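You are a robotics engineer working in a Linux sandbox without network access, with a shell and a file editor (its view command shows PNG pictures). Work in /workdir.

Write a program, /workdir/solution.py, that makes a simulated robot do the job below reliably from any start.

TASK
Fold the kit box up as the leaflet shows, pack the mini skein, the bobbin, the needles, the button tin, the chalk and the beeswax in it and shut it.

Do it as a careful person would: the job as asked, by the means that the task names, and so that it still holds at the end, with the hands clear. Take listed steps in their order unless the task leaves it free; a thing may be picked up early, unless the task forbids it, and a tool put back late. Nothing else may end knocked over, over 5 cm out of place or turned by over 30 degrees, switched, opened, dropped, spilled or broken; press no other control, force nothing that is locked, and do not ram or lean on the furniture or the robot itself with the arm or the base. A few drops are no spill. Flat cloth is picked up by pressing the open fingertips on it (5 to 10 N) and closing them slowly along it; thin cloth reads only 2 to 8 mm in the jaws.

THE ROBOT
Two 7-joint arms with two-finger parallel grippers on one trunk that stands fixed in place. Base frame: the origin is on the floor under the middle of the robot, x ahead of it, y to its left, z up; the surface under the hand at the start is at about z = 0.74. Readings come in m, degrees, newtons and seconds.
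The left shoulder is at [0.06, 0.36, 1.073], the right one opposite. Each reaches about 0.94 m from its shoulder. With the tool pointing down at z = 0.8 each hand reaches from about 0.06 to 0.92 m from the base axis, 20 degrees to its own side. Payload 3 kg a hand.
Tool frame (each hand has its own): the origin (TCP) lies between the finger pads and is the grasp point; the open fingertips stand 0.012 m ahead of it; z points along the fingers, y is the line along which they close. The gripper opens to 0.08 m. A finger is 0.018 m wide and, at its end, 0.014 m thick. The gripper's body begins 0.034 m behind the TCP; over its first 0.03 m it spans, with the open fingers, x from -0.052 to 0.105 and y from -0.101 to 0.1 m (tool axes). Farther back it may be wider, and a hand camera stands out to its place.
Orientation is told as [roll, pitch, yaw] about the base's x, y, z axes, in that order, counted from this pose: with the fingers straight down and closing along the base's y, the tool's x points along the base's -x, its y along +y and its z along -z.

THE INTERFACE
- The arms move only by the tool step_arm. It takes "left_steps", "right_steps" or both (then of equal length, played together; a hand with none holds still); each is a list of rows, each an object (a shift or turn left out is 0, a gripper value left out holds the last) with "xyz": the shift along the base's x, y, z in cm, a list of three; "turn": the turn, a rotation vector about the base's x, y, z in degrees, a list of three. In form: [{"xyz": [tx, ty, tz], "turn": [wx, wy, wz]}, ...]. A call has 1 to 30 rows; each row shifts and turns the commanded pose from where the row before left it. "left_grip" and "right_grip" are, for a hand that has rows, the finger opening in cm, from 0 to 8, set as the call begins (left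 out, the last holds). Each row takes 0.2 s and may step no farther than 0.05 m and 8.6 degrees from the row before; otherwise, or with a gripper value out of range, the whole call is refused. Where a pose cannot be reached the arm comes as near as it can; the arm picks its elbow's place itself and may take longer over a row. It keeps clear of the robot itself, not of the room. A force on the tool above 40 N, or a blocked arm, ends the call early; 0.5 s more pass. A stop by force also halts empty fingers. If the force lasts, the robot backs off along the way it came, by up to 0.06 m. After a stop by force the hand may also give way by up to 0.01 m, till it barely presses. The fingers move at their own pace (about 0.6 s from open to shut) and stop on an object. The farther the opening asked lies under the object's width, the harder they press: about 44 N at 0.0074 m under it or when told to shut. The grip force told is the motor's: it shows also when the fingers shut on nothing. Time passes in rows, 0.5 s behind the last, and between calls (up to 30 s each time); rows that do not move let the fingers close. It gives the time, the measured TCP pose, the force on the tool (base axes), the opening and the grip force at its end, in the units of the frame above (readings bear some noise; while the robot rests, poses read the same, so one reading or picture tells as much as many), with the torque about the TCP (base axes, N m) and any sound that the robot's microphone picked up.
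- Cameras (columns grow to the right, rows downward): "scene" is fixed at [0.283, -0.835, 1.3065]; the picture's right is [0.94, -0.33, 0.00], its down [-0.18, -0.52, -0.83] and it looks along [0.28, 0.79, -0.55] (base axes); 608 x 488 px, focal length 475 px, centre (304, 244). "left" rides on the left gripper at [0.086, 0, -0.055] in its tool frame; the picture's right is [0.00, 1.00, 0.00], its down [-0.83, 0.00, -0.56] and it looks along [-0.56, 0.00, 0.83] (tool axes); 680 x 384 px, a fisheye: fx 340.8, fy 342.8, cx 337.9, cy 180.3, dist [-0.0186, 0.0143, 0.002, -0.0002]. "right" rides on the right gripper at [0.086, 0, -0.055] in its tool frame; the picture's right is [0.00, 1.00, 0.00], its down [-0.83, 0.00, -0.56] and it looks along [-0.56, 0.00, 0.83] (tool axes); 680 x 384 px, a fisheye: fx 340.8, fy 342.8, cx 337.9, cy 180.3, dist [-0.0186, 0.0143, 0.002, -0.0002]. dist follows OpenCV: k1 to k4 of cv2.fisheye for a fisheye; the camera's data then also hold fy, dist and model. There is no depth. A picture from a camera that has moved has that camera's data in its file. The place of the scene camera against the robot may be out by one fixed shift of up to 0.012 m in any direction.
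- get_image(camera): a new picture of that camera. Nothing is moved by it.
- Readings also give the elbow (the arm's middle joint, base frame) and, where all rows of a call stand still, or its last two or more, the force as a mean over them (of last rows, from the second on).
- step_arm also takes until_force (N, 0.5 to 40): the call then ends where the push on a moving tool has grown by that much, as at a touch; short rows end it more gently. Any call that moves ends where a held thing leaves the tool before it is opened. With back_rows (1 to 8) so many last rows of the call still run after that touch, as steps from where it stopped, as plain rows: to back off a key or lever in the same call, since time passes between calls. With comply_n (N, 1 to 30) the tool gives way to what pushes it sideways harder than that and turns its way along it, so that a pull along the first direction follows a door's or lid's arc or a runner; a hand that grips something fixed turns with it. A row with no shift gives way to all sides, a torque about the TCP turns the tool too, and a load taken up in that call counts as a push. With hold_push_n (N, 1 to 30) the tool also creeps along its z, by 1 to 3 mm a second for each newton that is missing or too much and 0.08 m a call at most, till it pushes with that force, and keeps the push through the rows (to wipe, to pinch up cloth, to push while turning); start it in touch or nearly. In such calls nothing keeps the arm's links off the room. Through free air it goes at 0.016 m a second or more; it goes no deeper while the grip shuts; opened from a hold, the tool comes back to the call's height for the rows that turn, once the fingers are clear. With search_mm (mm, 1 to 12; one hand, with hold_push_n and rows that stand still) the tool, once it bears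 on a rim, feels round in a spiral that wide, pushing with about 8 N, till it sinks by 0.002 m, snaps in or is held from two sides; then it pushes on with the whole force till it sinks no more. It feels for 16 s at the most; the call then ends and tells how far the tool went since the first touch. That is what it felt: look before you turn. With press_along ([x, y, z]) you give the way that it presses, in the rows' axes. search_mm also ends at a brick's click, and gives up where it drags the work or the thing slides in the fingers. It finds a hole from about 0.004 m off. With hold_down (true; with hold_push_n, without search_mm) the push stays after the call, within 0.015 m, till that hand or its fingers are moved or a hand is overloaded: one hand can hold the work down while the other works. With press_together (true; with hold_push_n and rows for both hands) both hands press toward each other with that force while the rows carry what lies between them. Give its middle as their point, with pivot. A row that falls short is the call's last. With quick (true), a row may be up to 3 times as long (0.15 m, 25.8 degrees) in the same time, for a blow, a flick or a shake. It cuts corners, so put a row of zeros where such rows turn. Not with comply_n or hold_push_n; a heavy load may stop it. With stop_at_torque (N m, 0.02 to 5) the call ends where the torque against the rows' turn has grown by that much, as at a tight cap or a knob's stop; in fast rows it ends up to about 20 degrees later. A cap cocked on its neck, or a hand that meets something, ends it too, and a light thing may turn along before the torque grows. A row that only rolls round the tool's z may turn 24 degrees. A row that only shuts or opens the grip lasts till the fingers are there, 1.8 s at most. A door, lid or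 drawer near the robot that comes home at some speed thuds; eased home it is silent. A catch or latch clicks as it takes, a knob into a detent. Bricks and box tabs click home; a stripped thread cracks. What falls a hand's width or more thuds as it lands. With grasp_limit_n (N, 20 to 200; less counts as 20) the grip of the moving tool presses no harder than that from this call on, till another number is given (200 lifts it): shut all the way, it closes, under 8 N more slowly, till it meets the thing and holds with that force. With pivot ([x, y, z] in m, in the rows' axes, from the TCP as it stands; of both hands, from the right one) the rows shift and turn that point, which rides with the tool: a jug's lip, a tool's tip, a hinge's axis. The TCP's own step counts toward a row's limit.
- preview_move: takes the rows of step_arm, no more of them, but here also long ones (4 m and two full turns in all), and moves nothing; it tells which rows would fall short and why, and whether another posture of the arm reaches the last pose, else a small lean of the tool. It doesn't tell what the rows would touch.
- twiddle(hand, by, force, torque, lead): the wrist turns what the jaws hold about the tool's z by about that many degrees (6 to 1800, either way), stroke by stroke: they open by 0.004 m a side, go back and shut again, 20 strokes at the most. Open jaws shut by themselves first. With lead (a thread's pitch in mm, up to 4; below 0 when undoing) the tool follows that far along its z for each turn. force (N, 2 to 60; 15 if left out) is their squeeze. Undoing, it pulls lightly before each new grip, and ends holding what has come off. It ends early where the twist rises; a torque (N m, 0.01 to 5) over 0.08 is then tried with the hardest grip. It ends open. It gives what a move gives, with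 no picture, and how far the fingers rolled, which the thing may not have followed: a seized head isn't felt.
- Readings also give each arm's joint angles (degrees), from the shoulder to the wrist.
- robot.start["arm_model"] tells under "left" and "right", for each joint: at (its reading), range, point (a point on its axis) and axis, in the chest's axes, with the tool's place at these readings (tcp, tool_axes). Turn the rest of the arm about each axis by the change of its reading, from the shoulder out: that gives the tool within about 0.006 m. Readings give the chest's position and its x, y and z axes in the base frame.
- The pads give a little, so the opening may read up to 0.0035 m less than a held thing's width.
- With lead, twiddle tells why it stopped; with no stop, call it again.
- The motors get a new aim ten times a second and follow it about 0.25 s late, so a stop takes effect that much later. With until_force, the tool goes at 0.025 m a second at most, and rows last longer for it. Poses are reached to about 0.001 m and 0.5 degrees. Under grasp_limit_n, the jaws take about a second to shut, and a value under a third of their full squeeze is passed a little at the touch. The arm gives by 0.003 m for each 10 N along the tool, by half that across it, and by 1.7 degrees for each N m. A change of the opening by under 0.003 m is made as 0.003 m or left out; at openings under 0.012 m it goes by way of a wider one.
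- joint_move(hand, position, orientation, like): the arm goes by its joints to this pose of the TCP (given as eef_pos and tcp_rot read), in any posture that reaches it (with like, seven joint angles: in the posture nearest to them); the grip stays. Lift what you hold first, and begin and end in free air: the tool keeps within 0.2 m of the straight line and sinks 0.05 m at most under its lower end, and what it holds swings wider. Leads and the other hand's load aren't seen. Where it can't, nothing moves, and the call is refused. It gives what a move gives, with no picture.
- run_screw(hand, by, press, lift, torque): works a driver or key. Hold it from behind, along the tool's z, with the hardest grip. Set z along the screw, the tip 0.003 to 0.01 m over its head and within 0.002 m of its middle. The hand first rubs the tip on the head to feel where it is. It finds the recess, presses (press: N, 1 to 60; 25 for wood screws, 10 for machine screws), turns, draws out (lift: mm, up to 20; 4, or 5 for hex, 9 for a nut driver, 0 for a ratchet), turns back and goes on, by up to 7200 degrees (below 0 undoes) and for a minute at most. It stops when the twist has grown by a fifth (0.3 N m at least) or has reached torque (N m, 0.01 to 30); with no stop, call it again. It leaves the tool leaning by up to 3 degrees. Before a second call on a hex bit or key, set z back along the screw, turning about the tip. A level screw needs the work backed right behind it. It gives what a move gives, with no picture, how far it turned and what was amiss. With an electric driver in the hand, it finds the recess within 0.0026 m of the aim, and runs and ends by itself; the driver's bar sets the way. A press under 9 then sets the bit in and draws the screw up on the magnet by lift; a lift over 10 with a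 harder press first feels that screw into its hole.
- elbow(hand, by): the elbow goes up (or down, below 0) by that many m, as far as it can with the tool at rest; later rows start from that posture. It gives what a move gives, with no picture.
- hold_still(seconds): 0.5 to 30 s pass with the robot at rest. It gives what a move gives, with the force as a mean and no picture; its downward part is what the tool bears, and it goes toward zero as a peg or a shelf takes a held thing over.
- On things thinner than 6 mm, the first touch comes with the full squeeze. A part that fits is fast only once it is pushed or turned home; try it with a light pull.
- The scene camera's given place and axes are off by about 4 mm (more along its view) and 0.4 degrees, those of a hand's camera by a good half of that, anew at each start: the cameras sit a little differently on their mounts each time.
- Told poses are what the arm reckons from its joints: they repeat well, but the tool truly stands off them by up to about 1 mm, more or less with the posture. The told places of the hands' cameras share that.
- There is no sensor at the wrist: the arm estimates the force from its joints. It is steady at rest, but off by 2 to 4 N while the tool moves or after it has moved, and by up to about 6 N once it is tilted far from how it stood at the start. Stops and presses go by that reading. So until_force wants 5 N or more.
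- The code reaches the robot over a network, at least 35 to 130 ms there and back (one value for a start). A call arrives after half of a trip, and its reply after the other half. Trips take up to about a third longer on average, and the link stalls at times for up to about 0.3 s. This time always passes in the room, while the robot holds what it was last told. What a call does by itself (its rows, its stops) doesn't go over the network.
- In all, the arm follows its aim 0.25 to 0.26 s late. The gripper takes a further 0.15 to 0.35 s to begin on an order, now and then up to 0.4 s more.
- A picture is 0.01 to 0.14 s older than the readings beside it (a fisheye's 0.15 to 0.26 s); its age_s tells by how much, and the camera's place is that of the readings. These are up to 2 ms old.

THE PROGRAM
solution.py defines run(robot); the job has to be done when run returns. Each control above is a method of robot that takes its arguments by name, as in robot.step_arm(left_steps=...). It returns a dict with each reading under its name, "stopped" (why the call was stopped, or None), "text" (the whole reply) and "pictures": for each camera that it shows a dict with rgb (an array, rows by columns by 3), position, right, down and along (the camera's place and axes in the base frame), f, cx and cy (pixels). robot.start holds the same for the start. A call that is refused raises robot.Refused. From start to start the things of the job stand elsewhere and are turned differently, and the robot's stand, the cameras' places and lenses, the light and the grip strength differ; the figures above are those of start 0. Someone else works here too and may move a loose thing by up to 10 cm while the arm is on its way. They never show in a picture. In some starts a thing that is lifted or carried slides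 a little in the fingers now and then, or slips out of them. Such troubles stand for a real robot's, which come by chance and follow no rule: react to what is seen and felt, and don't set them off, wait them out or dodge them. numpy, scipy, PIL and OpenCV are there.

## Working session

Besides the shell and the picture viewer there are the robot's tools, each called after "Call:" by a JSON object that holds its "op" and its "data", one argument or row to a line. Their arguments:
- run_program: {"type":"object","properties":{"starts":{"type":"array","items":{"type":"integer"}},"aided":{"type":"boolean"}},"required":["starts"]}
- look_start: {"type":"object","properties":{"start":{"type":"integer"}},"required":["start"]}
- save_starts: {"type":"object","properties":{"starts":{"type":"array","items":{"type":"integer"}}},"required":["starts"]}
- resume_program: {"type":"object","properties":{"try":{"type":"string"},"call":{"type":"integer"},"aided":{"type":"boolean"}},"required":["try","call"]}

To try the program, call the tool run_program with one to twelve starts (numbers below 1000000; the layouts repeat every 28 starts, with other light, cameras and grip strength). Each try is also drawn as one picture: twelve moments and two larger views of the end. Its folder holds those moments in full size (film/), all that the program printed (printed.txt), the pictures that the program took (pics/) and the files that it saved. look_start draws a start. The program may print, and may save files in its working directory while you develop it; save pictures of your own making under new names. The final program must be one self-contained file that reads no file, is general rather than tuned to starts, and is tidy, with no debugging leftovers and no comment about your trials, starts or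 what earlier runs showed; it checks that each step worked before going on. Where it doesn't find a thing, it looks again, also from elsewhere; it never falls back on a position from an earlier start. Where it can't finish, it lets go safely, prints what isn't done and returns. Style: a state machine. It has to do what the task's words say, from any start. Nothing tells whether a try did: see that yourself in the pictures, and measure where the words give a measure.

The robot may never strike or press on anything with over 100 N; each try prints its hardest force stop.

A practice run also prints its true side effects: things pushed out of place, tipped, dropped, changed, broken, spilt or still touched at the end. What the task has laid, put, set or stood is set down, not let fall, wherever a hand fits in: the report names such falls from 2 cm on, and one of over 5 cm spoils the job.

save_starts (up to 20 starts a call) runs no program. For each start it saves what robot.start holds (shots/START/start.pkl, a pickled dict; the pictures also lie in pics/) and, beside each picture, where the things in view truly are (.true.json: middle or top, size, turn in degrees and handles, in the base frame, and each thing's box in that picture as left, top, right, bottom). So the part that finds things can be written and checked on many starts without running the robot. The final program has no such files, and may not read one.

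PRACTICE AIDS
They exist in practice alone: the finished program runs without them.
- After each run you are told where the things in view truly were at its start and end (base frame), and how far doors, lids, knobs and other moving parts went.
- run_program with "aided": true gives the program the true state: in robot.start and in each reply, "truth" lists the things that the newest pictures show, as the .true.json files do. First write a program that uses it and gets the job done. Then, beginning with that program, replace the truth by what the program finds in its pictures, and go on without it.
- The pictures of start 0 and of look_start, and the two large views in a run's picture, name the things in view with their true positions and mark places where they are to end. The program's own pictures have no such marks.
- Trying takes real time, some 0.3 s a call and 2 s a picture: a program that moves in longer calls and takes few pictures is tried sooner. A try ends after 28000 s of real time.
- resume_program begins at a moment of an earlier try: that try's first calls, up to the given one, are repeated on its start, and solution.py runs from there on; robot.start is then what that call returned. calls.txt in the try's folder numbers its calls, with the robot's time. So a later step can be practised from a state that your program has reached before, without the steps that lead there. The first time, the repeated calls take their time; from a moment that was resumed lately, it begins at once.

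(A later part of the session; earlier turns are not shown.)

```bash
cd /workdir && cat src/a_base.py src/c_fold.py
```

```text
"""Fold the kit box up as the leaflet shows, pack the six things in it and shut it.

Work is planned in the box frame: the origin lies on the table under the middle of the box's
floor, u runs across the box away from the robot, v from the lid toward the front wall, z up.
A hand's pose is the point between its fingertips together with its rotation matrix.
"""
from typing import NamedTuple

import cv2
import numpy as np
from scipy.optimize import least_squares
from scipy.spatial.transform import Rotation

LEFT, RIGHT = "left", "right"
HANDS = (LEFT, RIGHT)
OTHER = {LEFT: RIGHT, RIGHT: LEFT}
OWN_SIDE = {LEFT: 1, RIGHT: -1}
NEAR, FAR = -1, 1
BACK, FRONT = -1, 1

TABLE_Z = 0.74
TIP = 0.012          # from the TCP to the fingertips
FINGER = 0.009       # half a finger's width
FINGER_THICK = 0.014

# The blank, from crease to crease.
HALF_CARD = 0.0015
HALF_U, HALF_V = 0.1015, 0.1065
WALL = 0.053
EAR_V = 0.103
WALL_TOP = 0.0067
INNER = 0.051
BACK_WALL = 0.0525
LID = 0.203
LID_U = 0.097
WING = 0.045
WING_V = -0.26
FLAP = 0.045
LID_END = HALF_V + BACK_WALL + LID


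# ---------------------------------------------------------------------------------- geometry

def sind(a):
    return np.sin(np.radians(a))


def cosd(a):
    return np.cos(np.radians(a))


def heading(a):
    return np.array([cosd(a), sind(a)])


def turn(axis, degrees):
    return Rotation.from_euler(axis, degrees, degrees=True).as_matrix()


DOWN = np.diag([-1.0, 1.0, -1.0])


def tool(yaw=0.0, lean_u=0.0, lean_v=0.0):
    """Fingers down, closing along v at yaw 0, the wrist leaning toward +u and +v."""
    return turn("x", -lean_v) @ turn("y", lean_u) @ turn("z", yaw) @ DOWN


def across(hand, lean=0.0):
    """Fingers closing along u, with the camera and the lean on the hand's own side."""
    return tool(-90 * OWN_SIDE[hand], 0, OWN_SIDE[hand] * lean)


def at(u, v, z, rotation):
    return np.array([u, v, z], float), rotation


def shifted(pose, du=0.0, dv=0.0, dz=0.0):
    return pose[0] + [du, dv, dz], pose[1]


def pad_at(u, vz, lean, offset=0.0, up=0.0):
    """Fingers closing along v; the hand's point `offset` along the jaws and `up` the finger
    from the fingertips lies at (u, *vz)."""
    return np.array([u, *vz]) - turn("x", -lean) @ [0, offset, up], tool(0, 0, lean)


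class Frame:
    """A place and turn on the table top."""

    def __init__(self, x=0.0, y=0.0, yaw=0.0):
        self.x, self.y, self.yaw = float(x), float(y), float(yaw)
        self.origin = np.array([x, y, TABLE_Z])
        self.axes = turn("z", yaw)

    def to_base(self, points):
        return np.asarray(points, float) @ self.axes.T + self.origin

    def from_base(self, points):
        return (np.asarray(points, float) - self.origin) @ self.axes

    def pose_to_base(self, pose):
        return self.to_base(pose[0]), self.axes @ pose[1]

    def pose_from_base(self, pose):
        return self.from_base(pose[0]), self.axes.T @ pose[1]

    def distance(self, other):
        """How far the blank's ends would go from here to there."""
        ends = [[0, 0.2, 0], [0, -0.4, 0]]
        return np.linalg.norm(self.to_base(ends) - other.to_base(ends), axis=1).max()

    def toward(self, other, share):
        return Frame(*(a + (b - a) * share for a, b in
                       zip((self.x, self.y, self.yaw), (other.x, other.y, other.yaw))))


# -------------------------------------------------------------------------------------- arms

class Setback(Exception):
    """A step did not go as planned."""


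class Chain:
    """An arm's joints. Its swivel is how far the elbow is turned from upright to the left."""

    def __init__(self, start, hand):
        model = start["arm_model"][hand]
        chest, axes = np.array(start["chest position"]), np.array(start["chest axes"])
        self.rest = np.array(model["at"])
        self.limits = np.array(model["range"]).T
        self.points = chest + np.array(model["point"]) @ axes
        self.axes = np.array(model["axis"]) @ axes
        self.tcp = chest + np.array(model["tcp"]) @ axes
        self.rotation = (np.array(model["tool_axes"]) @ axes).T

    def forward(self, angles):
        """The TCP, the tool's rotation and a point on each joint's axis."""
        turns = Rotation.from_rotvec(self.axes * (angles - self.rest)[:, None], degrees=True).as_matrix()
        rotation, shift, points = np.eye(3), np.zeros(3), []
        for point, joint in zip(self.points, turns):
            points.append(rotation @ point + shift)
            shift = shift + rotation @ (point - joint @ point)
            rotation = rotation @ joint
        return rotation @ self.tcp + shift, rotation @ self.rotation, np.array(points)

    @staticmethod
    def swivel(points):
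        shoulder, elbow, wrist = points[[1, 3, 5]]
        left = np.cross([0, 0, 1], wrist - shoulder)
        up = np.cross(wrist - shoulder, left)
        out = elbow - shoulder
        return np.degrees(np.arctan2(out @ left / np.linalg.norm(left), out @ up / np.linalg.norm(up)))

    def solve(self, tcp, rotation, swivel):
        """Joint angles for that pose and swivel with the elbow above the arm, or None."""
        def errors(angles):
            place, axes, points = self.forward(angles)
            return np.r_[place - tcp, 0.3 * Rotation.from_matrix(axes @ rotation.T).as_rotvec(),
                         0.002 * (self.swivel(points) - swivel), 1e-6 * angles[2]]

        way = tcp - self.points[0]
        bearing = np.degrees(np.arctan2(way[1], way[0])) * np.sign(self.axes[0, 2])
        for roll in (-45, -150, 60):
            fit = least_squares(errors, [bearing, 20, 0, 110, 0, 50, roll], max_nfev=40,
                                bounds=(self.limits[0] + 4, self.limits[1] - 4))
            if np.linalg.norm(fit.fun[:6]) < 0.001:
                return fit.x
        return None


class Arms:
    """Moves the hands through poses given in `frame`."""

    MAX_ROWS = 30
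    ROW_TURN = 8.0

    def __init__(self, robot):
        self.robot = robot
        self.reply = robot.start
        self.frame = Frame()
        self.clicked = False
        self.chains = {hand: Chain(robot.start, hand) for hand in HANDS}
        self.aim = {hand: self.tcp(hand) for hand in HANDS}

    def call(self, name, **arguments):
        try:
            self.reply = getattr(self.robot, name)(**arguments)
        except self.robot.Refused as refusal:
            raise Setback(f"{name} was refused: {refusal}") from refusal
        self.clicked |= "click" in self.reply["text"]
        return self.reply

    def tcp(self, hand):
        rotation = turn("xyz", self.reply[hand + "_tcp_rot"]) @ DOWN
        return np.array(self.reply[hand + "_eef_pos"]), rotation

    def tip_pose(self, tcp):
        return self.frame.pose_from_base((tcp[0] + TIP * tcp[1][:, 2], tcp[1]))

    def pose(self, hand):
        """Where the hand is."""
        return self.tip_pose(self.tcp(hand))

    def aimed(self, hand):
        """Where the hand was told to be."""
        return self.tip_pose(self.aim[hand])

    def force(self, hand):
        reading = self.reply.get(hand + "_mean force", self.reply[hand + "_ft_force"])
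        return np.array(reading) @ self.frame.axes

    def opening(self, hand):
        return self.reply[hand + "_gripper_width"]

    def swivel(self, hand):
        return Chain.swivel(self.chains[hand].forward(np.array(self.reply[hand + "_joint angles"]))[2])

    def tcp_for(self, pose):
        tip, rotation = self.frame.pose_to_base(pose)
        return tip - TIP * rotation[:, 2], rotation

    def rows(self, paths, step):
        """Cuts the hands' paths into rows, so that they pass their poses together."""
        count = max(len(path) for path in paths.values())
        rows = {hand: [] for hand in paths}
        now = {hand: self.aim[hand] for hand in paths}
        for k in range(count):
            legs = {}
            for hand, path in paths.items():
                tcp, rotation = self.tcp_for(path[min(k, len(path) - 1)])
                swing = Rotation.from_matrix(rotation @ now[hand][1].T).as_rotvec(degrees=True)
                legs[hand] = tcp - now[hand][0], swing
                now[hand] = tcp, rotation
            parts = 1 + int(max(max(np.linalg.norm(shift) / step, np.linalg.norm(swing) / self.ROW_TURN)
                                for shift, swing in legs.values()) - 1e-6)
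            for hand, (shift, swing) in legs.items():
                row = {"xyz": (shift * 100 / parts).tolist(), "turn": (swing / parts).tolist()}
                rows[hand] += [row] * parts
        return rows, now

    def move(self, paths, grip=None, step=0.04, **options):
        """Runs each hand through its list of poses; `grip` gives openings in metres."""
        rows, ends = self.rows(paths, step)
        options.update({hand + "_grip": 100 * width for hand, width in (grip or {}).items()})
        for first in range(0, len(next(iter(rows.values()))), self.MAX_ROWS):
            steps = {hand + "_steps": rows[hand][first:first + self.MAX_ROWS] for hand in rows}
            reply = self.call("step_arm", **steps, **options)
            short = [hand for hand in rows if hand + " hand out of reach" in reply["text"]]
            if reply["stopped"] or short:
                for hand in HANDS if reply["stopped"] else rows:
                    self.aim[hand] = self.tcp(hand)
                raise Setback(reply["stopped"] or f"the {short[0]} hand fell short")
        self.aim.update(ends)

    def creep(self, poses, grip, step, rest=0):
        """A short move on the table top, where a fingertip's chatter can trip the force stop."""
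        for tries_left in (2, 1, 0):
            try:
                return self.move({hand: [pose] * (1 + rest) for hand, pose in poses.items()}, grip, step)
            except Setback:
                if not tries_left:
                    raise

    def travel(self, hand, pose, swivel):
        """Goes through free air by the joints and arrives with the elbow at that swivel."""
        tcp, rotation = self.tcp_for(pose)
        angles = self.chains[hand].solve(tcp, rotation, swivel)
        if angles is None:
            raise Setback(f"the {hand} hand has no posture for its goal")
        reply = self.call("joint_move", hand=hand, position=tcp.tolist(), like=angles.tolist(),
                          orientation=Rotation.from_matrix(rotation @ DOWN).as_euler("xyz", degrees=True).tolist())
        if reply["stopped"]:
            self.aim = {each: self.tcp(each) for each in HANDS}
            raise Setback(reply["stopped"])
        self.aim[hand] = tcp, rotation

    def set_grip(self, hand, width, rows=5, **options):
        self.move({hand: [self.aimed(hand)] * rows}, {hand: width}, **options)

    def wait(self, seconds):
        self.call("hold_still", seconds=seconds)


# ----------------------------------------------------------------------------------- folding

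CLEAR_Z = 0.11
SQUEEZE_N = 24       # keeps a card's edge on the pad that lifts it
GIVE_PER_N = 0.0005  # how far an arm gives sideways
LEAST_X = 0.42       # nearer than this a raised hand crowds its own shoulder


def home(arms, hand):
    """Where a hand waits with its camera on the box."""
    x, y, _ = arms.frame.to_base([0, {LEFT: 0.2, RIGHT: -0.34}[hand], 0])
    return arms.frame.pose_from_base(at(max(x, LEAST_X), y, TABLE_Z + 0.2, across(hand)))


def go_home(arms):
    arms.move({hand: [home(arms, hand)] * 3 for hand in HANDS}, dict.fromkeys(HANDS, 0.08))


def lane(hand, v=0.0):
    """Where a hand waits while the left one works on the near side and the right on the far."""
    own = OWN_SIDE[hand]
    return at(-0.14 * own, v + 0.2 * own, 0.16, tool(-45 * own))


def back_off(arms):
    """Lets go of the card, rises straight up and goes home."""
    for hand in HANDS:
        if 0.001 < arms.opening(hand) < 0.015:
            arms.set_grip(hand, 0.04)
    poses = {hand: arms.pose(hand) for hand in HANDS}
    apart = poses[LEFT][0][:2] - poses[RIGHT][0][:2]
    apart *= 0.04 / np.linalg.norm(apart) if np.linalg.norm(apart) < 0.35 else 0
    arms.move({hand: [shifted(pose, *apart * OWN_SIDE[hand] * share, max(0, z - pose[0][2]))
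                      for share, z in ((0.3, 0.06), (1, 0.15))] for hand, pose in poses.items()},
              step=0.02, grasp_limit_n=FIRM_N)
    v = {hand: pose[0][1] for hand, pose in poses.items()}
    if v[LEFT] - v[RIGHT] < 0.1:
        arms.move({hand: [lane(hand, (v[LEFT] + v[RIGHT]) / 2)] for hand in HANDS})
    elif v[LEFT] > TURNING_V:
        arms.move({LEFT: [shifted(arms.aimed(LEFT), dv=TURNING_V - v[LEFT])]})
    for hand in HANDS:
        arms.travel(hand, home(arms, hand), 0)


def drag_blank(arms, way):
    """Presses a fingertip on the floor and one on the lid and takes the blank along `way`."""
    spots = {LEFT: (0, 0.06), RIGHT: (0, -0.24)}

    def press(hand, z, frame=arms.frame):
        pose = at(*spots[hand], z, tool(-45 * OWN_SIDE[hand]))
        return arms.frame.pose_from_base(frame.pose_to_base(pose))

    arms.move({hand: [press(hand, 0.1), press(hand, 0.006)] for hand in HANDS}, dict.fromkeys(HANDS, 0))
    arms.move({hand: [press(hand, 0.001)] * 3 for hand in HANDS}, step=0.001)
    arms.move({hand: [press(hand, 0.001, frame) for frame in way] for hand in HANDS}, step=0.01)
    arms.frame = way[-1]
    arms.move({hand: [shifted(arms.aimed(hand), dz=dz) for dz in (0, 0.01, 0.1)] for hand in HANDS})


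def lift_arc(width, squeezed):
    """(reach, height, tilt) of a pad that squeezes a panel's edge and lifts it, while the
    hand tilts just enough for its other finger to keep the card behind the crease down."""
    for angle in (1.5, 3, *range(5, 26, 2), 28, 31, 35, 40, 45, 50, 55, 55):
        height = width * sind(angle)
        reach = squeezed - width * (1 - cosd(angle)) - HALF_CARD * sind(angle)
        tilt = np.degrees(np.arcsin((height - 0.0035) / 0.09))
        yield reach + 0.006 * max(0, angle - 20) / 35, height - 0.002 * angle / 55, min(tilt, 10)


class SideFold:
    """Stands a side wall or a wing up. One hand bars the way on the opposite side; the other
    lifts the panel's edge with a pad and then bends it far enough over to stay upright."""

    # The squeeze makes the far arm give upward and the near one downward.
    SINK = {LEFT: -0.0003, RIGHT: -0.0035}

    def __init__(self, arms, side, crease, width, v, other_is_flat):
        self.arms, self.side, self.crease, self.width, self.v = arms, side, crease, width, v
        self.other_is_flat = other_is_flat
        self.worker, self.helper = (LEFT, RIGHT) if side == NEAR else (RIGHT, LEFT)
        self.edge = crease + width
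        self.radius = width - 0.012
        self.grip = {self.worker: 0.08, self.helper: 0 if other_is_flat else 0.08}

    def pad(self, reach, z, tilt):
        own, side = OWN_SIDE[self.worker], self.side
        jaw = turn("x", -own * 10) @ turn("y", -side * tilt) @ [-side * 0.04, 0, 0]
        return jaw + [side * reach, self.v, z + FINGER * sind(10)], tool(-90 * own, -side * tilt, own * 10)

    def bar(self, gap, z):
        if self.other_is_flat:
            return at(-self.side * (self.edge + FINGER + gap), self.v, FINGER_THICK * sind(17) + z,
                      tool(0, 0, OWN_SIDE[self.helper] * 17))
        return at(-self.side * (self.crease + HALF_CARD + FINGER + gap), self.v, 0.001 + z, tool(0, -self.side * 9, 0))

    def push(self, reach, z):
        return at(self.side * (reach + FINGER), self.v, z, tool())

    def bend(self, angle):
        reach, z = self.radius * heading(angle) + 0.0005 * heading(angle + 90)
        return self.push(self.crease + reach, HALF_CARD + z)

    def bent_angle(self):
        u, _, z = self.arms.pose(self.worker)[0]
        return np.degrees(np.arctan2(z - HALF_CARD, abs(u) - FINGER - self.crease) + HALF_CARD / self.radius)

    def close_in(self, poses):
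        """Brings the bar down and against the card while the worker passes these five poses."""
        arms, worker, helper = self.arms, self.worker, self.helper
        skim = -0.0003 if self.other_is_flat else 0.0015
        arms.travel(RIGHT, lane(RIGHT, self.v), np.interp(self.v, [WING_V, 0], [-45, -25]))
        arms.move({hand: [lane(hand, self.v)] for hand in HANDS})
        arms.move({worker: poses[:3], helper: [self.bar(0.012, 0.14), self.bar(0.007, 0.02), self.bar(0.007, 0.004)]},
                  self.grip)
        arms.creep({worker: poses[3], helper: self.bar(0.007, skim)}, self.grip, 0.0008)
        arms.creep({worker: poses[4], helper: self.bar(-0.001, skim)}, self.grip, 0.0017)

    def squeeze(self, depth):
        self.arms.creep({self.worker: self.pad(self.edge - depth, self.SINK[self.worker], -3),
                         self.helper: self.bar(-depth, self.SINK[self.helper] - 0.0007)}, self.grip, 0.002, rest=2)
        return (self.arms.force(RIGHT)[0] - self.arms.force(LEFT)[0]) / 2

    def lift_edge(self):
        arms, worker, helper, edge = self.arms, self.worker, self.helper, self.edge
        self.close_in([self.pad(edge + gap, z, -3) for gap, z in
                       ((0.011, 0.14), (0.007, 0.02), (0.007, 0.004), (0.007, 0), (-0.001, -0.0003))])
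        depth = 0.0105
        force = self.squeeze(depth)
        if force < SQUEEZE_N / 3:
            raise Setback("the card's edges are not between the hands")
        if force < SQUEEZE_N - 2:
            depth += min(0.005, (SQUEEZE_N - force) * GIVE_PER_N)
            self.squeeze(depth)
        arms.move({worker: [self.pad(reach, z + 0.7 * self.SINK[worker], tilt)
                            for reach, z, tilt in lift_arc(self.width, edge - depth)]}, step=0.01)
        if abs(arms.force(helper)[0]) < 7:
            raise Setback("the edge slipped off the pad")
        arms.move({worker: [self.pad(edge - 0.009, 0.68 * self.width, 0), self.pad(edge + 0.001, 0.05, 0),
                            self.push(edge + 0.004, 0.045), self.push(edge + 0.004, 0.006)],
                   helper: [self.bar(-0.001, -0.001)]}, step=0.02)

    def run(self, angle, overbend, seconds):
        """Folds the panel on from the angle at which it stands."""
        arms, worker, helper, crease, width = self.arms, self.worker, self.helper, self.crease, self.width
        if angle < 15:
            self.lift_edge()
        else:
            self.close_in([self.push(self.edge + 0.007, z) for z in (0.14, 0.02, 0.006, 0.006, 0.006)])
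        rising = [self.push(crease + width * cosd(a) - 0.002, max(0.006, width * sind(a) - 0.017))
                  for a in (25, 30, 40, 50, 60, 70, 80)]
        arms.move({worker: rising, helper: [self.bar(-0.003, self.SINK[helper] / 2 - 0.001)]}, step=0.01)
        arms.move({worker: [self.bend(a) for a in (*np.linspace(90, overbend, 10), overbend, overbend)]}, step=0.01)
        aim = overbend
        for _ in range(round(seconds / 3)):
            aim = np.clip(aim + np.clip(overbend - self.bent_angle(), -4, 4), overbend - 5, overbend + 10)
            arms.move({worker: [self.bend(aim)] * 12}, step=0.001)
        outside = self.push(crease + 0.024, self.radius)
        arms.move({worker: [self.bend(a) for a in np.linspace(overbend, 90, 6)] + [outside],
                   helper: [self.bar(-0.001, -0.001)]}, step=0.01)
        arms.move({worker: [outside, self.push(crease + 0.024, CLEAR_Z)],
                   helper: [self.bar(0.012, 0.006), self.bar(0.012, CLEAR_Z)]})
        arms.move({hand: [shifted(arms.aimed(hand), du=-0.02 * OWN_SIDE[hand], dz=0.04), lane(hand, self.v)]
                   for hand in HANDS})


def wall_grip(hand, side, v, z=0.025, lean=12, out=0.0):
    return at(side * (HALF_U + out), v, z, across(hand, lean))


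def take_wall(arms, hand, side, v, **along):
    """Pinches a side wall; `along` gives paths for the other hand meanwhile."""
    arms.move({hand: [wall_grip(hand, side, v, z, out=0.003) for z in (CLEAR_Z, 0.025)], **along},
              {hand: 0.04})
    arms.move({hand: [wall_grip(hand, side, v)] * 6}, {hand: 0})
    if not 0.001 < arms.opening(hand) < 0.005:
        raise Setback("the side wall is not in the jaws")


def leave_wall(arms, hand):
    pose = arms.aimed(hand)
    arms.move({hand: [pose] * 4 + [shifted(pose, dz=CLEAR_Z - pose[0][2])]}, {hand: 0.04})


def fold_ear(arms, side, end):
    """One hand takes the side wall and keeps it, the other sweeps its ear well past square."""
    worker = LEFT if end == FRONT else RIGHT
    helper = OTHER[worker]

    def sweep(angle, z=0.024, gap=0.0):
        along = np.array([-side * sind(angle), end * cosd(angle), 0])
        normal = np.array([side * cosd(angle), end * sind(angle), 0])
        off = HALF_CARD + gap + 0.016 * abs(normal[0]) + FINGER * abs(normal[1])
        return np.array([side * HALF_U, end * EAR_V, z]) + 0.035 * along + off * normal, across(worker, 5)

    arms.set_grip(worker, 0, rows=1)
    take_wall(arms, helper, side, -end * 0.065, **{worker: [sweep(0, CLEAR_Z, 0.024), sweep(0, gap=0.024)]})
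    angles = np.linspace(0, 155, 14)
    arms.move({worker: [sweep(a) for a in angles] + [sweep(angles[-1])] * 2}, step=0.012)
    arms.wait(3)
    arms.move({worker: [sweep(a) for a in angles[:6:-1]] + [sweep(80, gap=0.008), sweep(80, CLEAR_Z, 0.008)]},
              step=0.02)


def front_point(wall, top, inner, reach, off):
    """(v, z) of the inner wall's point `reach` from its crease and `off` toward its outer face."""
    total = wall + top + inner
    return (np.array([HALF_V, HALF_CARD]) + WALL * heading(wall) + WALL_TOP * heading(wall + top)
            + reach * heading(total) + off * heading(total - 90))


def raise_front(arms):
    """The right hand tips the tray up, so that a left finger gets under the front's edge and
    stands the front wall up."""
    u, half, rise = -0.06, 0.02, 0.045
    length = WALL + WALL_TOP + INNER
    edge_rise = (LID_U + WING - u) * rise / (LID_U + WING + HALF_U)

    def hold(share):
        return wall_grip(RIGHT, NEAR, -0.075, 0.025 + rise * share, out=-0.004 * share)

    def scoop(angle, lean, z=0.0):
        if angle + lean < 90:
            return pad_at(u, front_point(angle, 0, 0, INNER, HALF_CARD) + [0, z], lean, half, 0.016)
        return pad_at(u, front_point(angle, 0, 0, INNER - 0.016, HALF_CARD), lean, half)

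    arms.set_grip(LEFT, 2 * half, rows=1)
    take_wall(arms, RIGHT, NEAR, -0.075, left=[pad_at(u, (0.25, 0.12), 10, half)])
    arms.move({RIGHT: [hold(1)] * 3}, step=0.01)
    under = scoop(0, 30, edge_rise)
    arms.move({LEFT: [shifted(under, dv=0.03, dz=0.03), shifted(under, dv=0.025), shifted(under, dv=-0.001)]},
              step=0.02)
    shares = np.linspace(1, 0, 7)[1:]
    arms.move({LEFT: [scoop(np.degrees(np.arcsin(edge_rise * (1 - s) / length)), 30, edge_rise * s)
                      for s in shares],
               RIGHT: [hold(s) for s in shares]})
    arms.move({LEFT: [scoop(a, np.interp(a, [40, 90], [30, 15])) for a in [*range(25, 95, 5), 90, 90]]},
              step=0.01)
    arms.wait(2)
    arms.move({LEFT: [scoop(a, 20) for a in (80, 70, 60, 50, 40)]
               + [pad_at(u, vz, 20, half) for vz in ((0.215, 0.06), (0.215, 0.11), (0.275, 0.11))]}, step=0.02)


def roll_front(arms):
    """With the right hand still on the near wall, the left one bends the wall top over the
    ears first, then swings the inner wall down and takes the double wall in its jaws."""
    u, half = -0.05, 0.02

    def back(wall, top, inner, reach, lean, lead=0.0):
        off = HALF_CARD - lead + FINGER_THICK / 2 * abs(sind(wall + top + inner + lean))
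        return pad_at(u, front_point(wall, top, inner, reach, off), lean, -half - FINGER_THICK / 2)

    def pad(total, lean, thick=0.0):
        return pad_at(u, front_point(90, 90, total - 180, 0.04, HALF_CARD), lean, -half - thick)

    arms.move({LEFT: [pad_at(u, (0.215, 0.05), 25, -half - FINGER_THICK / 2)]
               + [back(wall, 0, 0, 0.024, 25) for wall in range(40, 100, 10)]}, step=0.01)
    arms.move({LEFT: [back(90, top, 5, np.interp(top, [30, 90], [0.018, 0.026]),
                           np.interp(top, [30, 90], [25, 15]), 0.004) for top in range(3, 93, 3)]}, step=0.005)
    arms.move({LEFT: [back(90, 80, inner, 0.036, 12, 0.002) for inner in range(20, 53, 3)]
               + [pad(222, 10, 0.004), pad(230, 6), pad(240, 3), pad(250, 0), pad(250, 0)]}, step=0.002)
    arms.move({LEFT: [front_grip(u, 0.0135)] * 8}, {LEFT: 0}, step=0.002)
    if arms.opening(LEFT) < 0.007:
        raise Setback("the double wall is not in the jaws")


def front_grip(u, z, dv=0.0):
    return at(u, HALF_V - WALL_TOP / 2 + dv, z, tool())


def latch_front(arms):
    """The jaws squeeze the inner wall over the slots and the palm presses its tabs home."""
    u = arms.aimed(LEFT)[0][0]
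    arms.clicked = False
    for rock in (0.003, 0.006, 0.006):
        for _ in range(4):
            if arms.opening(LEFT) < 0.01:
                break
            arms.move({LEFT: [front_grip(u, z) for z in (0.016, 0.008, 0.008, 0.0135)]}, {LEFT: 0}, step=0.002)
        arms.move({LEFT: [front_grip(u, 0.0125)] * 3}, {LEFT: 0.014})
        arms.move({LEFT: [front_grip(u, 0)] + [front_grip(u, -0.001)] * 3}, {LEFT: 0.005}, step=0.002)
        if not arms.clicked:
            arms.move({LEFT: [front_grip(u, -0.001, dv) for dv in (-rock, rock, 0)]}, step=0.001)
        arms.move({LEFT: [front_grip(u, 0.0115)]}, step=0.004)
        if arms.clicked:
            return
    raise Setback("the tabs did not click")


def take_front(arms):
    arms.move({LEFT: [front_grip(0, CLEAR_Z), front_grip(0, 0.02)]}, {LEFT: 0.03})
    arms.set_grip(LEFT, 0.005)
    if not 0.007 < arms.opening(LEFT) < 0.012:
        raise Setback("the front wall is not in the jaws")


def slide_tray(arms, goal):
    """The left hand, holding the front wall, takes the tray to `goal` and lets go."""
    pose = arms.aimed(LEFT)
    arms.move({LEFT: [arms.frame.pose_from_base(goal.pose_to_base(pose))] * 2}, step=0.02)
    arms.frame = goal
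    arms.move({LEFT: [pose] * 4 + [shifted(pose, dz=CLEAR_Z)]}, {LEFT: 0.024})


def lid_point(wall, lid=0.0, reach=LID, off=0.0):
    """(v, z) of the lid's point `reach` from its crease and `off` toward its outer face."""
    return (np.array([-HALF_V, HALF_CARD]) + BACK_WALL * heading(180 - wall)
            + reach * heading(180 - wall - lid) + off * heading(270 - wall - lid))


def flap_grip(wall, lean=0.0, u=0.0):
    """Holds the flap while the lid stands at that angle."""
    return pad_at(u, lid_point(wall) + 0.026 * heading(90 - lean), lean)


def raise_lid(arms):
    """The left hand, on the near wall, tips the tray so that a right finger gets under the
    flap. That hand stands back wall and lid up, then lays them back by the flap, which folds."""
    u, half, roll = -0.05, 0.02, 11
    pivot = np.array([LID_U + WING, 0, 0])
    edge_rise = (pivot[0] - u) * sind(roll)
    held = arms.aimed(LEFT)

    def hold(share):
        rotation = turn("y", roll * share)
        return pivot + rotation @ (held[0] - pivot), rotation @ held[1]

    def scoop(angle, lean, z=0.0):
        if angle + lean < 90:
            return pad_at(u, lid_point(angle, 0, LID + FLAP, HALF_CARD) + [0, z], -lean, -half, 0.016)
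        return pad_at(u, lid_point(angle, 0, LID + FLAP - 0.018, HALF_CARD), -lean, -half)

    under = scoop(0, 30, edge_rise)
    arms.move({RIGHT: [shifted(under, dv=-0.03, dz=0.1)]}, {RIGHT: 2 * half})
    arms.move({LEFT: [hold(1)] * 3}, step=0.01)
    arms.move({RIGHT: [shifted(under, dv=-0.03, dz=0.03), shifted(under, dv=-0.025), shifted(under, dv=0.001)]},
              step=0.02)
    shares = np.linspace(1, 0, 7)[1:]
    rise = np.degrees(edge_rise / (BACK_WALL + LID + FLAP))
    arms.move({RIGHT: [scoop(rise * (1 - s), 30, edge_rise * s) for s in shares], LEFT: [hold(s) for s in shares]})
    arms.move({RIGHT: [scoop(a, np.interp(a, [55, 88], [30, 0])) for a in (*range(10, 90, 5), 88)]}, step=0.02)
    arms.move({RIGHT: [flap_grip(90, 0, u)] * 7}, {RIGHT: 0})
    if not 0.001 < arms.opening(RIGHT) < 0.006:
        raise Setback("the flap is not in the jaws")
    arms.move({RIGHT: [flap_grip(a, 0, u) for a in range(85, -5, -5)] + [flap_grip(-0.3, 4, u)] * 5}, step=0.02)
    pose = flap_grip(0, 0, u)
    arms.move({RIGHT: [pose] * 4 + [shifted(pose, dz=CLEAR_Z)]}, {RIGHT: 0.08})
    leave_wall(arms, LEFT)
```

```bash
cd /workdir && cat src/d_job.py src/c_pack.py src/c_plan.py src/c_shut.py
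```

```text
# ----------------------------------------------------------------------------------- looking

SUPPORT = 0.7        # the share of the box's border that has to be where it is expected
IN_SHAPE, HALF_HIDDEN = 0.003, 0.009   # misfits of a thing in full view and of one in the box
LOOKOUTS = (0.32, 0.5, 0.4)


class Eyes:
    """Keeps track of the box, the things and the table with the two hand cameras."""

    def __init__(self, arms):
        self.arms = arms
        self.mounts = dict.fromkeys(HANDS, np.zeros(6))
        self.table_colours = dict.fromkeys(HANDS)
        self.box = Box(Frame(), {})
        self.things = {}
        self.table = None
        self.lookouts = 0

    def develop(self, hand, shot):
        picture = Picture(hand, shot, self.mounts[hand], self.table_colours[hand])
        self.table_colours[hand] = picture.table
        return picture

    def picture(self, hand):
        return self.develop(hand, self.arms.call("get_image", camera=hand)["pictures"][hand])

    def overlook(self, hands=HANDS):
        """Pictures of the table from high up, each time from another place."""
        x = LOOKOUTS[self.lookouts % len(LOOKOUTS)]
        self.lookouts += 1
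        for hand in hands:
            pose = at(x, {LEFT: 0.3, RIGHT: -0.15}[hand], TABLE_Z + 0.33, tool())
            self.arms.travel(hand, self.arms.frame.pose_from_base(pose), 0)
        self.arms.move({hand: [self.arms.aimed(hand)] * 2 for hand in hands}, dict.fromkeys(hands, 0.08))
        return [self.picture(hand) for hand in hands]

    def in_tray(self, thing):
        return np.all(np.abs(self.box.frame.from_base([*thing.place, 0])[:2]) < HALF_U)

    def note_things(self, pictures):
        """Takes each thing's nearest sighting on the table, and forgets a thing that has gone."""
        edge = self.table.edge if self.table else 0.2
        sightings = [thing for picture in pictures for thing in spot_things(picture)
                     if thing.misfit < IN_SHAPE and thing.distance < 0.8
                     and thing.place[0] > edge and -0.6 < thing.place[1] < 0.65]
        found = {thing.name: thing for thing in sorted(sightings, key=lambda thing: -thing.distance)}
        self.things.update(found)
        return found

    def survey(self):
        """Finds the flat blank, the cameras' true places on the hands, the things and the table."""
        pictures = self.overlook() + [self.develop(hand, self.arms.robot.start["pictures"][hand]) for hand in HANDS]
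        self.box = search_table(self.box, pictures)
        self.arms.frame = self.box.frame
        for hand in HANDS:
            self.arms.travel(hand, home(self.arms, hand), 0)
        go_home(self.arms)
        pictures += [self.picture(hand) for hand in HANDS]
        mounts = dict(self.mounts)
        self.box, support = fit_box(self.box, pictures, [], mounts)
        if support < SUPPORT:
            raise Setback("the flat box is not in sight")
        self.mounts = mounts
        self.note_things(pictures)
        self.table = Table(pictures, self.box, self.things.values())

    def refit(self, box, pictures, doubtful):
        for name in doubtful:
            box = search_angle(box, name, pictures)
        return fit_box(box, pictures, [name for name, angle in box.angles.items() if angle or name in doubtful])

    def track_box(self, pictures, doubtful=()):
        """Updates the box from these pictures; tells whether it is about where it was."""
        box, support = self.refit(self.box, pictures, doubtful)
        if support < SUPPORT:
            box, support = self.refit(search_table(self.box, pictures), pictures, doubtful)
        if support < SUPPORT:
            box, support = self.refit(box, pictures, list(PANELS)[1:])
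        if support < SUPPORT:
            raise Setback("the box is not in sight")
        stayed = box.frame.distance(self.box.frame) < 0.04
        self.box, self.arms.frame = box, box.frame
        return stayed

    def find_box(self, *doubtful):
        """Looks at the box from both ends and measures the creases in doubt."""
        self.box = Box(self.arms.frame, self.box.angles)
        for _ in range(3):
            go_home(self.arms)
            try:
                if self.track_box([self.picture(hand) for hand in HANDS], doubtful):
                    return self.box.angles
            except Setback:
                self.track_box(self.overlook(), doubtful)
        raise Setback("the box does not keep its place")

    def expect(self, angles):
        self.box = self.box.folded(angles)


# ----------------------------------------------------------------------------------- the job

UPRIGHT = 84
ROLLED = {"front wall": 90, "wall top": 82, "inner wall": 98}
SHUT = {"back wall": 89, "lid": 92, "flap": 88}


class Job:
    """A state machine. A state looks whether its step is done and then names the next state;
    else it does some of that step and stays. A setback also keeps it in its state."""

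    def __init__(self, robot):
        self.arms = Arms(robot)
        self.eyes = Eyes(self.arms)
        self.packed = set()
        self.latched = False
        self.states = {  # what is left to do in each, and how often it may be entered
            self.survey: ("find the box and the things", 4),
            self.place_blank: ("lay the flat box where the hands can work on it", 7),
            self.fold_sides: ("fold the side walls up", 8),
            self.fold_front_ears: ("fold the front ears in", 5),
            self.fold_front: ("fold the front wall and lock its tabs", 6),
            self.fold_back: ("fold the back ears, the back wall and the flap", 6),
            self.fold_wings: ("fold the lid's wings", 8),
            self.pack: ("pack the things", 24),
            self.shut: ("shut the lid", 5),
        }

    def run(self, state):
        entries = dict.fromkeys(self.states, 0)
        while state and entries[state] < self.states[state][1]:
            entries[state] += 1
            try:
                state = state()
            except Setback as setback:
                print(f"Setback while trying to {self.states[state][0]}: {setback}")
                self.recover()
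        if state:
            order = list(self.states)
            print("Not done:", "; ".join(self.states[each][0] for each in order[order.index(state):]))
        else:
            print("The box is folded, packed and shut.")

    def recover(self):
        for _ in range(3):
            try:
                return back_off(self.arms)
            except Setback as setback:
                print(f"Setback while backing off: {setback}")

    def place_for(self, ahead, highest_y):
        loose = [thing for thing in self.eyes.things.values() if thing.name not in self.packed]
        return work_place(self.eyes.table, loose, ahead, highest_y)

    def survey(self):
        if not self.eyes.table:
            self.eyes.survey()
        else:
            self.eyes.note_things(self.eyes.overlook([LEFT]))
            self.arms.travel(LEFT, home(self.arms, LEFT), 0)
        return self.place_blank if len(self.eyes.things) == len(KINDS) or self.eyes.lookouts > 2 else self.survey

    def place_blank(self):
        self.eyes.find_box()
        frame, goal = self.arms.frame, self.place_for(0.275, -0.12)
        if frame.distance(goal) < 0.015:
            return self.fold_sides
        drag_blank(self.arms, [frame.toward(goal, share) for share in (0.4, 0.8, 1.12)])
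        self.arms.frame = goal
        return self.place_blank

    def fold_sides(self):
        names = {side: panel_name(side, "wall") for side in (NEAR, FAR)}
        angles = self.eyes.find_box(*names.values())
        for side, name in names.items():
            if angles[name] < UPRIGHT:
                SideFold(self.arms, side, HALF_U, WALL, 0, angles[names[-side]] < 45).run(angles[name], 147, 15)
                self.eyes.expect({name: 87})
                return self.fold_sides
        return self.fold_front_ears

    def ears_out(self, end):
        names = {side: panel_name(side, "ear", end) for side in (FAR, NEAR)}
        angles = self.eyes.find_box(*names.values())
        return [side for side, name in names.items() if angles[name] < 60]

    def fold_front_ears(self):
        sides = self.ears_out(FRONT)
        for side in sides:
            fold_ear(self.arms, side, FRONT)
            self.eyes.expect({panel_name(side, "ear", FRONT): 92})
            leave_wall(self.arms, RIGHT)
        return self.fold_front_ears if sides else self.fold_front

    def fold_front(self):
        angles = self.eyes.find_box(*ROLLED)
        if self.latched and angles["front wall"] > 80 and angles["inner wall"] > 80:
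            return self.fold_back
        self.latched = False
        raise_front(self.arms)
        self.eyes.expect({"front wall": 44})
        roll_front(self.arms)
        latch_front(self.arms)
        self.latched = True
        self.eyes.expect(ROLLED)
        leave_wall(self.arms, RIGHT)
        slide_tray(self.arms, self.place_for(0.143, 0))
        return self.fold_front

    def fold_back(self):
        for side in self.ears_out(BACK):
            fold_ear(self.arms, side, BACK)
            self.eyes.expect({panel_name(side, "ear", BACK): 92})
            leave_wall(self.arms, LEFT)
            return self.fold_back
        if self.eyes.box.angles["flap"] and self.eyes.find_box("flap")["flap"] > 30:
            return self.fold_wings
        take_wall(self.arms, LEFT, NEAR, 0.065)
        raise_lid(self.arms)
        self.eyes.expect({"back wall": 1, "flap": 50})
        return self.fold_back

    def fold_wings(self):
        names = {side: panel_name(side, "wing") for side in (NEAR, FAR)}
        angles = self.eyes.find_box(*names.values())
        for side, name in names.items():
            if angles[name] < 89:
                SideFold(self.arms, side, LID_U, WING, WING_V, angles[names[-side]] < 45).run(angles[name], 162, 6)
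                self.eyes.expect({name: 95})
                return self.fold_wings
        take_front(self.arms)
        slide_tray(self.arms, self.place_for(0.25, -0.11))
        self.eyes.find_box()
        return self.pack

    def pack(self):
        waiting = [name for name in KINDS if name not in self.packed]
        if not waiting:
            self.check_contents()
            return self.shut if len(self.packed) == len(KINDS) else self.pack
        name = waiting[0]
        if name not in self.eyes.things:
            self.eyes.note_things(self.eyes.overlook([LEFT]))
            self.arms.travel(LEFT, home(self.arms, LEFT), 0)
        else:
            self.fetch(name)
        return self.pack

    def plan(self, thing):
        others = [other for other in self.eyes.things.values() if other.name not in self.packed | {thing.name}]
        return plan_grasp(self.arms, thing, others, self.eyes.table)

    def hover_over(self, name):
        """Takes the left hand over a thing until a close look finds it under the open jaws."""
        arms = self.arms
        for _ in range(4):
            known = self.eyes.things.pop(name)
            yaw, room, _ = self.plan(known)
            if room < 0.004:
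                yaw = 90 if known.place[1] > self.eyes.table.end - 0.15 else 0
            place = arms.frame.from_base([*known.place, 0])[:2]
            path = sweep_hand(arms, place, yaw, HOVER_Z)
            arms.move({LEFT: path + path[-1:] * 2}, {LEFT: 0.08})
            thing = self.eyes.note_things([self.eyes.picture(LEFT)]).get(name)
            if not thing:
                raise Setback(f"the {name} is not where it was")
            if np.linalg.norm(thing.place - known.place) < 0.02:
                return thing, yaw
        raise Setback(f"the {name} does not keep its place")

    def fetch(self, name):
        arms, kind = self.arms, KINDS[name]
        thing, look_yaw = self.hover_over(name)
        yaw, room, _ = self.plan(thing)
        if room < 0.004:
            pull_yaw = 90 if thing.place[1] > self.eyes.table.end - 0.15 else 0
            pull_in(arms, thing, pull_yaw, self.eyes.table.end + WALL_GAP - thing.place[1] - 0.045 if pull_yaw else 1)
            self.eyes.things[name] = thing._replace(place=thing.place - PULL * heading(pull_yaw))
            return
        place = arms.frame.from_base([*thing.place, 0])[:2]
        arms.move({LEFT: sweep_hand(arms, place, yaw, HOVER_Z)})
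        pick(arms, place, yaw, kind.width)
        before = (kind.slot[0], HALF_V + 0.06)
        arms.move({LEFT: sweep_hand(arms, (before[0], before[1] + 0.03), PUT_YAW, CARRY_Z)
                   + [at(*before, OVER_WALL_Z, tool(PUT_YAW))]})
        self.eyes.track_box([self.eyes.picture(RIGHT)])
        put(arms, kind.slot)
        self.packed.add(name)

    def check_contents(self):
        arms = self.arms
        self.eyes.find_box()
        arms.move({RIGHT: [at(0, -0.1, 0.2, across(RIGHT))] * 3})
        seen = {thing.name for hand in HANDS for thing in spot_things(self.eyes.picture(hand))
                if thing.misfit < HALF_HIDDEN and self.eyes.in_tray(thing)}
        for name in self.packed - seen:
            del self.eyes.things[name]
        self.packed = seen

    def shut(self):
        angles = self.eyes.find_box("back wall", "lid")
        if angles["back wall"] > 80 and angles["lid"] > 85:
            return None
        stand_lid(self.arms)
        self.eyes.expect({"back wall": 24})
        self.arms.move({RIGHT: [home(self.arms, RIGHT)] * 3}, {RIGHT: 0.08})
        self.eyes.track_box([self.eyes.picture(RIGHT)], ["back wall"])
        sweep_lid(self.arms, self.eyes.box.angles["back wall"] + self.eyes.box.angles["lid"])
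        self.eyes.expect(SHUT)
        shut_lid(self.arms)
        return self.shut


def run(robot):
    job = Job(robot)
    job.run(job.survey)


# ----------------------------------------------------------------------------------- packing

HOVER_Z = 0.1
CARRY_Z = 0.035      # clears the things on the table
OVER_WALL_Z = 0.075
GRASP_Z = 0.0065
RELEASE_Z = 0.0125   # the palm just clears the walls
GRASP_MARGIN = 0.009
GENTLE_N, FIRM_N = 20, 200
TURNING_V = 0.25     # beyond this the hand keeps its yaw, for the room's wall may be near
PUT_YAW = -90
PULL = 0.04
WRIST_RANGE = -195, 105


def bearing(arms, place):
    """The direction from the left shoulder to that (u, v), in the box frame."""
    u, v = place - arms.frame.from_base(arms.chains[LEFT].points[0])[:2]
    return np.degrees(np.arctan2(v, u))


def hand_yaw(arms):
    """The left hand's yaw, counted round the way that its wrist has turned."""
    tip, rotation = arms.aimed(LEFT)
    about = arms.reply["left_joint angles"][6] + bearing(arms, tip[:2])
    return about + (np.degrees(np.arctan2(-rotation[0, 1], rotation[1, 1])) - about + 180) % 360 - 180


def sweep_hand(arms, end, yaw, z):
    """A level path for the left hand to that (u, v), which does any wide turn near the box."""
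    start, yaw_start = arms.aimed(LEFT)[0][:2], hand_yaw(arms)
    inner = [np.array([place[0], min(place[1], TURNING_V)]) for place in (start, end)]
    shares = np.linspace(0, 1, 2 + int(abs(yaw - yaw_start) / 60)) if abs(yaw - yaw_start) > 15 else []
    middle = [at(*(inner[0] + (inner[1] - inner[0]) * s), z, tool(yaw_start + (yaw - yaw_start) * s)) for s in shares]
    return [at(*start, z, tool(yaw_start))] + middle + [at(*end, z, tool(yaw))]


def pick(arms, place, yaw, width):
    def pose(z):
        return at(*place, z, tool(yaw))

    arms.move({LEFT: [pose(0.05), pose(0.03)]}, {LEFT: width + 2 * GRASP_MARGIN}, step=0.02)
    arms.move({LEFT: [pose(GRASP_Z)]}, step=0.006, until_force=12)
    arms.move({LEFT: [pose(GRASP_Z)] * 6}, {LEFT: 0}, grasp_limit_n=GENTLE_N)
    if not 0.7 * width < arms.opening(LEFT) < width + 0.008:
        arms.set_grip(LEFT, min(0.08, arms.opening(LEFT) + 2 * GRASP_MARGIN))
        raise Setback("the thing is not squarely in the jaws")


def put(arms, slot):
    def pose(z):
        return at(*slot, z, tool(PUT_YAW))

    arms.move({LEFT: [pose(OVER_WALL_Z), pose(0.03)]})
    arms.move({LEFT: [pose(RELEASE_Z)]}, step=0.006, until_force=10)
    arms.move({LEFT: [pose(RELEASE_Z)] * 4 + [pose(HOVER_Z)]}, {LEFT: arms.opening(LEFT) + 0.012}, grasp_limit_n=FIRM_N)


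def pull_in(arms, thing, yaw, room):
    """Two fingertips go down behind a thing and draw it toward the camera's side at that yaw.
    They keep within `room` beyond its middle."""
    place, way = arms.frame.from_base([*thing.place, 0])[:2], heading(yaw)
    outline = (thing.outline() - thing.place) @ turn("z", yaw + arms.frame.yaw)[:2, :2]
    outline = np.linspace(outline, np.roll(outline, 1, axis=0), 12).reshape(-1, 2)
    behind = min(room, outline[np.abs(outline[:, 1]) > 0.011, 0].max() + FINGER + 0.006)

    def pose(along, z, lean=-12):
        return at(*place + along * way, z, turn("z", yaw) @ tool(0, lean))

    arms.move({LEFT: sweep_hand(arms, place, yaw, HOVER_Z) + [pose(0, HOVER_Z), pose(behind, 0.06), pose(behind, 0.03)]},
              {LEFT: 0.028})
    arms.move({LEFT: [pose(behind, 0.008), pose(behind - PULL - 0.01, 0.008)]}, step=0.006, until_force=12)
    arms.move({LEFT: [pose(behind - PULL, 0.012), pose(behind - PULL, 0.06), pose(-PULL, HOVER_Z, 0)]})


# ---------------------------------------------------------------------------------- planning

WALL_GAP = 0.018     # between the table's end and the room's wall
LEANS_BACK = 0.03    # the leaflet, from its foot to the height of the palm
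# The hand's body and its camera from above, at yaw 0.
BODY = np.array([[[-0.052, -0.101], [0.052, 0.101]], [[-0.115, -0.035], [0, 0.035]]])


def clearance(points, rectangle):
    """How far the nearest point lies outside a rectangle, given by its low and high corner."""
    return np.maximum(rectangle[0] - points, points - rectangle[1]).max(axis=1).min(initial=1)


def outlines(things):
    return np.vstack([np.zeros((0, 2))] + [thing.outline() for thing in things])


def work_place(table, things, ahead, highest_y):
    """A place for the box with room for the hands beside it and `ahead` free before its middle."""
    beside = table.obstacles[np.abs(table.obstacles[:, 1] + 0.2) < 0.35]
    x = max(min(0.5, beside[:, 0].min(initial=1) - 0.23), table.edge + 0.135)
    points = outlines(things)
    return Frame(x, min(highest_y, points[np.abs(points[:, 0] - x) < 0.2, 1].min(initial=1) - ahead))


def plan_grasp(arms, thing, others, table):
    """The best yaw to grip a thing with, the room that it leaves the hand, and the fingers."""
    kind = KINDS[thing.name]
    place = arms.frame.from_base([*thing.place, 0])[:2]
    tray = arms.frame.to_base(np.c_[np.linspace(-HALF_U, HALF_U, 9), np.full(9, HALF_V), np.zeros(9)])[:, :2]
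    wall = np.c_[GRID_X, np.full(len(GRID_X), table.end + WALL_GAP)]
    tall, low = np.vstack([table.obstacles + [LEANS_BACK, 0], tray, wall]), outlines(others)
    reach = kind.width / 2 + GRASP_MARGIN + FINGER_THICK
    fingers = np.array([[-FINGER, -reach], [FINGER, reach]])

    def rooms(yaw):
        axes = turn("z", yaw + arms.frame.yaw)[:2, :2]
        return (min(clearance((tall - thing.place) @ axes, part) for part in BODY),
                clearance((low - thing.place) @ axes, fingers))

    def merit(yaw):
        hand, finger = rooms(yaw)
        return 3 * min(hand, 0.02) + min(finger, 0.012) - 2e-5 * abs(yaw - PUT_YAW)

    yaws = thing.yaw - arms.frame.yaw + np.arange(-540, 361, kind.symmetry)
    wrist = yaws - bearing(arms, place)
    yaw = max(yaws[(WRIST_RANGE[0] < wrist) & (wrist < WRIST_RANGE[1])], key=merit)
    return (yaw, *rooms(yaw))


# ---------------------------------------------------------------------------------- shutting

def front_finger(v, z, lean):
    """The left hand's shut fingers before the front wall."""
    return at(0, v, z, across(LEFT, lean))


def lid_finger(wall, lid, reach, lean=35):
    """The right hand's shut fingers on the lid's outer face, or under its end while it is low."""
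    total = wall + lid
    if total + lean < 90:
        place = lid_point(wall, lid, LID, 0.002) - 0.011 * heading(lean) - 0.02 * heading(90 + lean)
    else:
        place = lid_point(wall, lid, reach, 0.002 + FINGER * abs(sind(total + lean)))
    return at(0, *place, across(RIGHT, lean))


def bar_front(arms, **along):
    arms.move({LEFT: [front_finger(0.13, CLEAR_Z, 10), front_finger(0.125, 0.04, 25), front_finger(0.117, 0.04, 25)],
               **along}, {LEFT: 0})


def stand_lid(arms):
    """Holds the lid up by its flap until the crease keeps it high enough for a hand to get under."""
    def grip(wall):
        return flap_grip(wall, max(0, wall - 45))

    arms.set_grip(RIGHT, 0.08, rows=1)
    bar_front(arms, right=[shifted(grip(0), dv=-0.01, dz=0.09), shifted(grip(0), dv=-0.01)])
    arms.move({RIGHT: [grip(0)] * 7}, {RIGHT: 0})
    if not 0.001 < arms.opening(RIGHT) < 0.006:
        raise Setback("the flap is not in the jaws")
    arms.move({RIGHT: [grip(wall) for wall in (*range(5, 95, 5), 90, 90)]}, step=0.025)
    arms.wait(10)
    arms.move({RIGHT: [grip(wall) for wall in range(85, 35, -5)]}, step=0.025)
    arms.move({RIGHT: [grip(40)] * 3 + [shifted(grip(40), dz=0.065)]}, {RIGHT: 0.05})


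def sweep_lid(arms, wall):
    """The right hand gets under the lid, stands it up and slides down its back."""
    under = lid_finger(wall - 4, 0, LID)
    arms.move({RIGHT: [shifted(under, dv=-0.08, dz=0.17), shifted(under, dv=-0.07), under]}, {RIGHT: 0})
    arms.move({RIGHT: [lid_finger(angle, 3, LID - 0.02) for angle in np.linspace(wall, 85, 7)]
               + [lid_finger(88, 3, reach) for reach in (0.16, 0.1, 0.055, 0.055)]}, step=0.02)


def shut_lid(arms):
    """The right hand pushes the lid over from behind, close to its crease so that the back wall
    stays up. The left one bars the tray's way, then tucks the flap in behind the front wall."""
    def push(lid):
        return lid_finger(np.interp(lid, [60, 76], [91, 90]), lid, 0.055, np.interp(lid, [10, 50], [35, 10]))

    def tuck(lid, flap, reach, gap=0.0):
        # The fingers' corner rubs up the flap's face. That keeps the lid against the right hand,
        # whose friction holds the tray in place.
        way = 90 - lid - flap
        corner = lid_point(90, lid) + reach * heading(way) + (HALF_CARD + gap) * heading(way + 90)
        v, z = corner + FINGER * heading(-20)
        return front_finger(v, max(z, 0.066), 20)

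    arms.move({RIGHT: [push(lid) for lid in range(6, 58, 2)]}, step=0.007)
    arms.move({LEFT: [front_finger(*place) for place in ((0.14, 0.045, 22), (0.16, 0.06, 15), (0.165, 0.08, 15))],
               RIGHT: [push(lid) for lid in (57, 60, 66, 72, 72)]})
    arms.move({LEFT: [front_finger(0.165, 0.125, 20), tuck(70, 48, 0.037, 0.02)]})
    arms.move({LEFT: [tuck(70, flap, np.interp(flap, [45, 90], [0.037, 0.022])) for flap in range(45, 115, 5)]}, step=0.005)
    lids = [*range(73, 85), 84, 84]
    arms.move({LEFT: [tuck(lid - 2, 190 - lid, 0.02) for lid in lids], RIGHT: [push(lid) for lid in lids]})
    arms.move({LEFT: [front_finger(0.14, 0.075, 20), front_finger(0.16, 0.12, 10), home(arms, LEFT)]})
    arms.move({RIGHT: [push(lid) for lid in range(85, 94)]})
    arms.wait(10)
    arms.move({RIGHT: [shifted(push(93), dz=0.015)]}, step=0.004)
    arms.move({RIGHT: [shifted(push(93), dv=-0.03, dz=0.08), home(arms, RIGHT)]})
```

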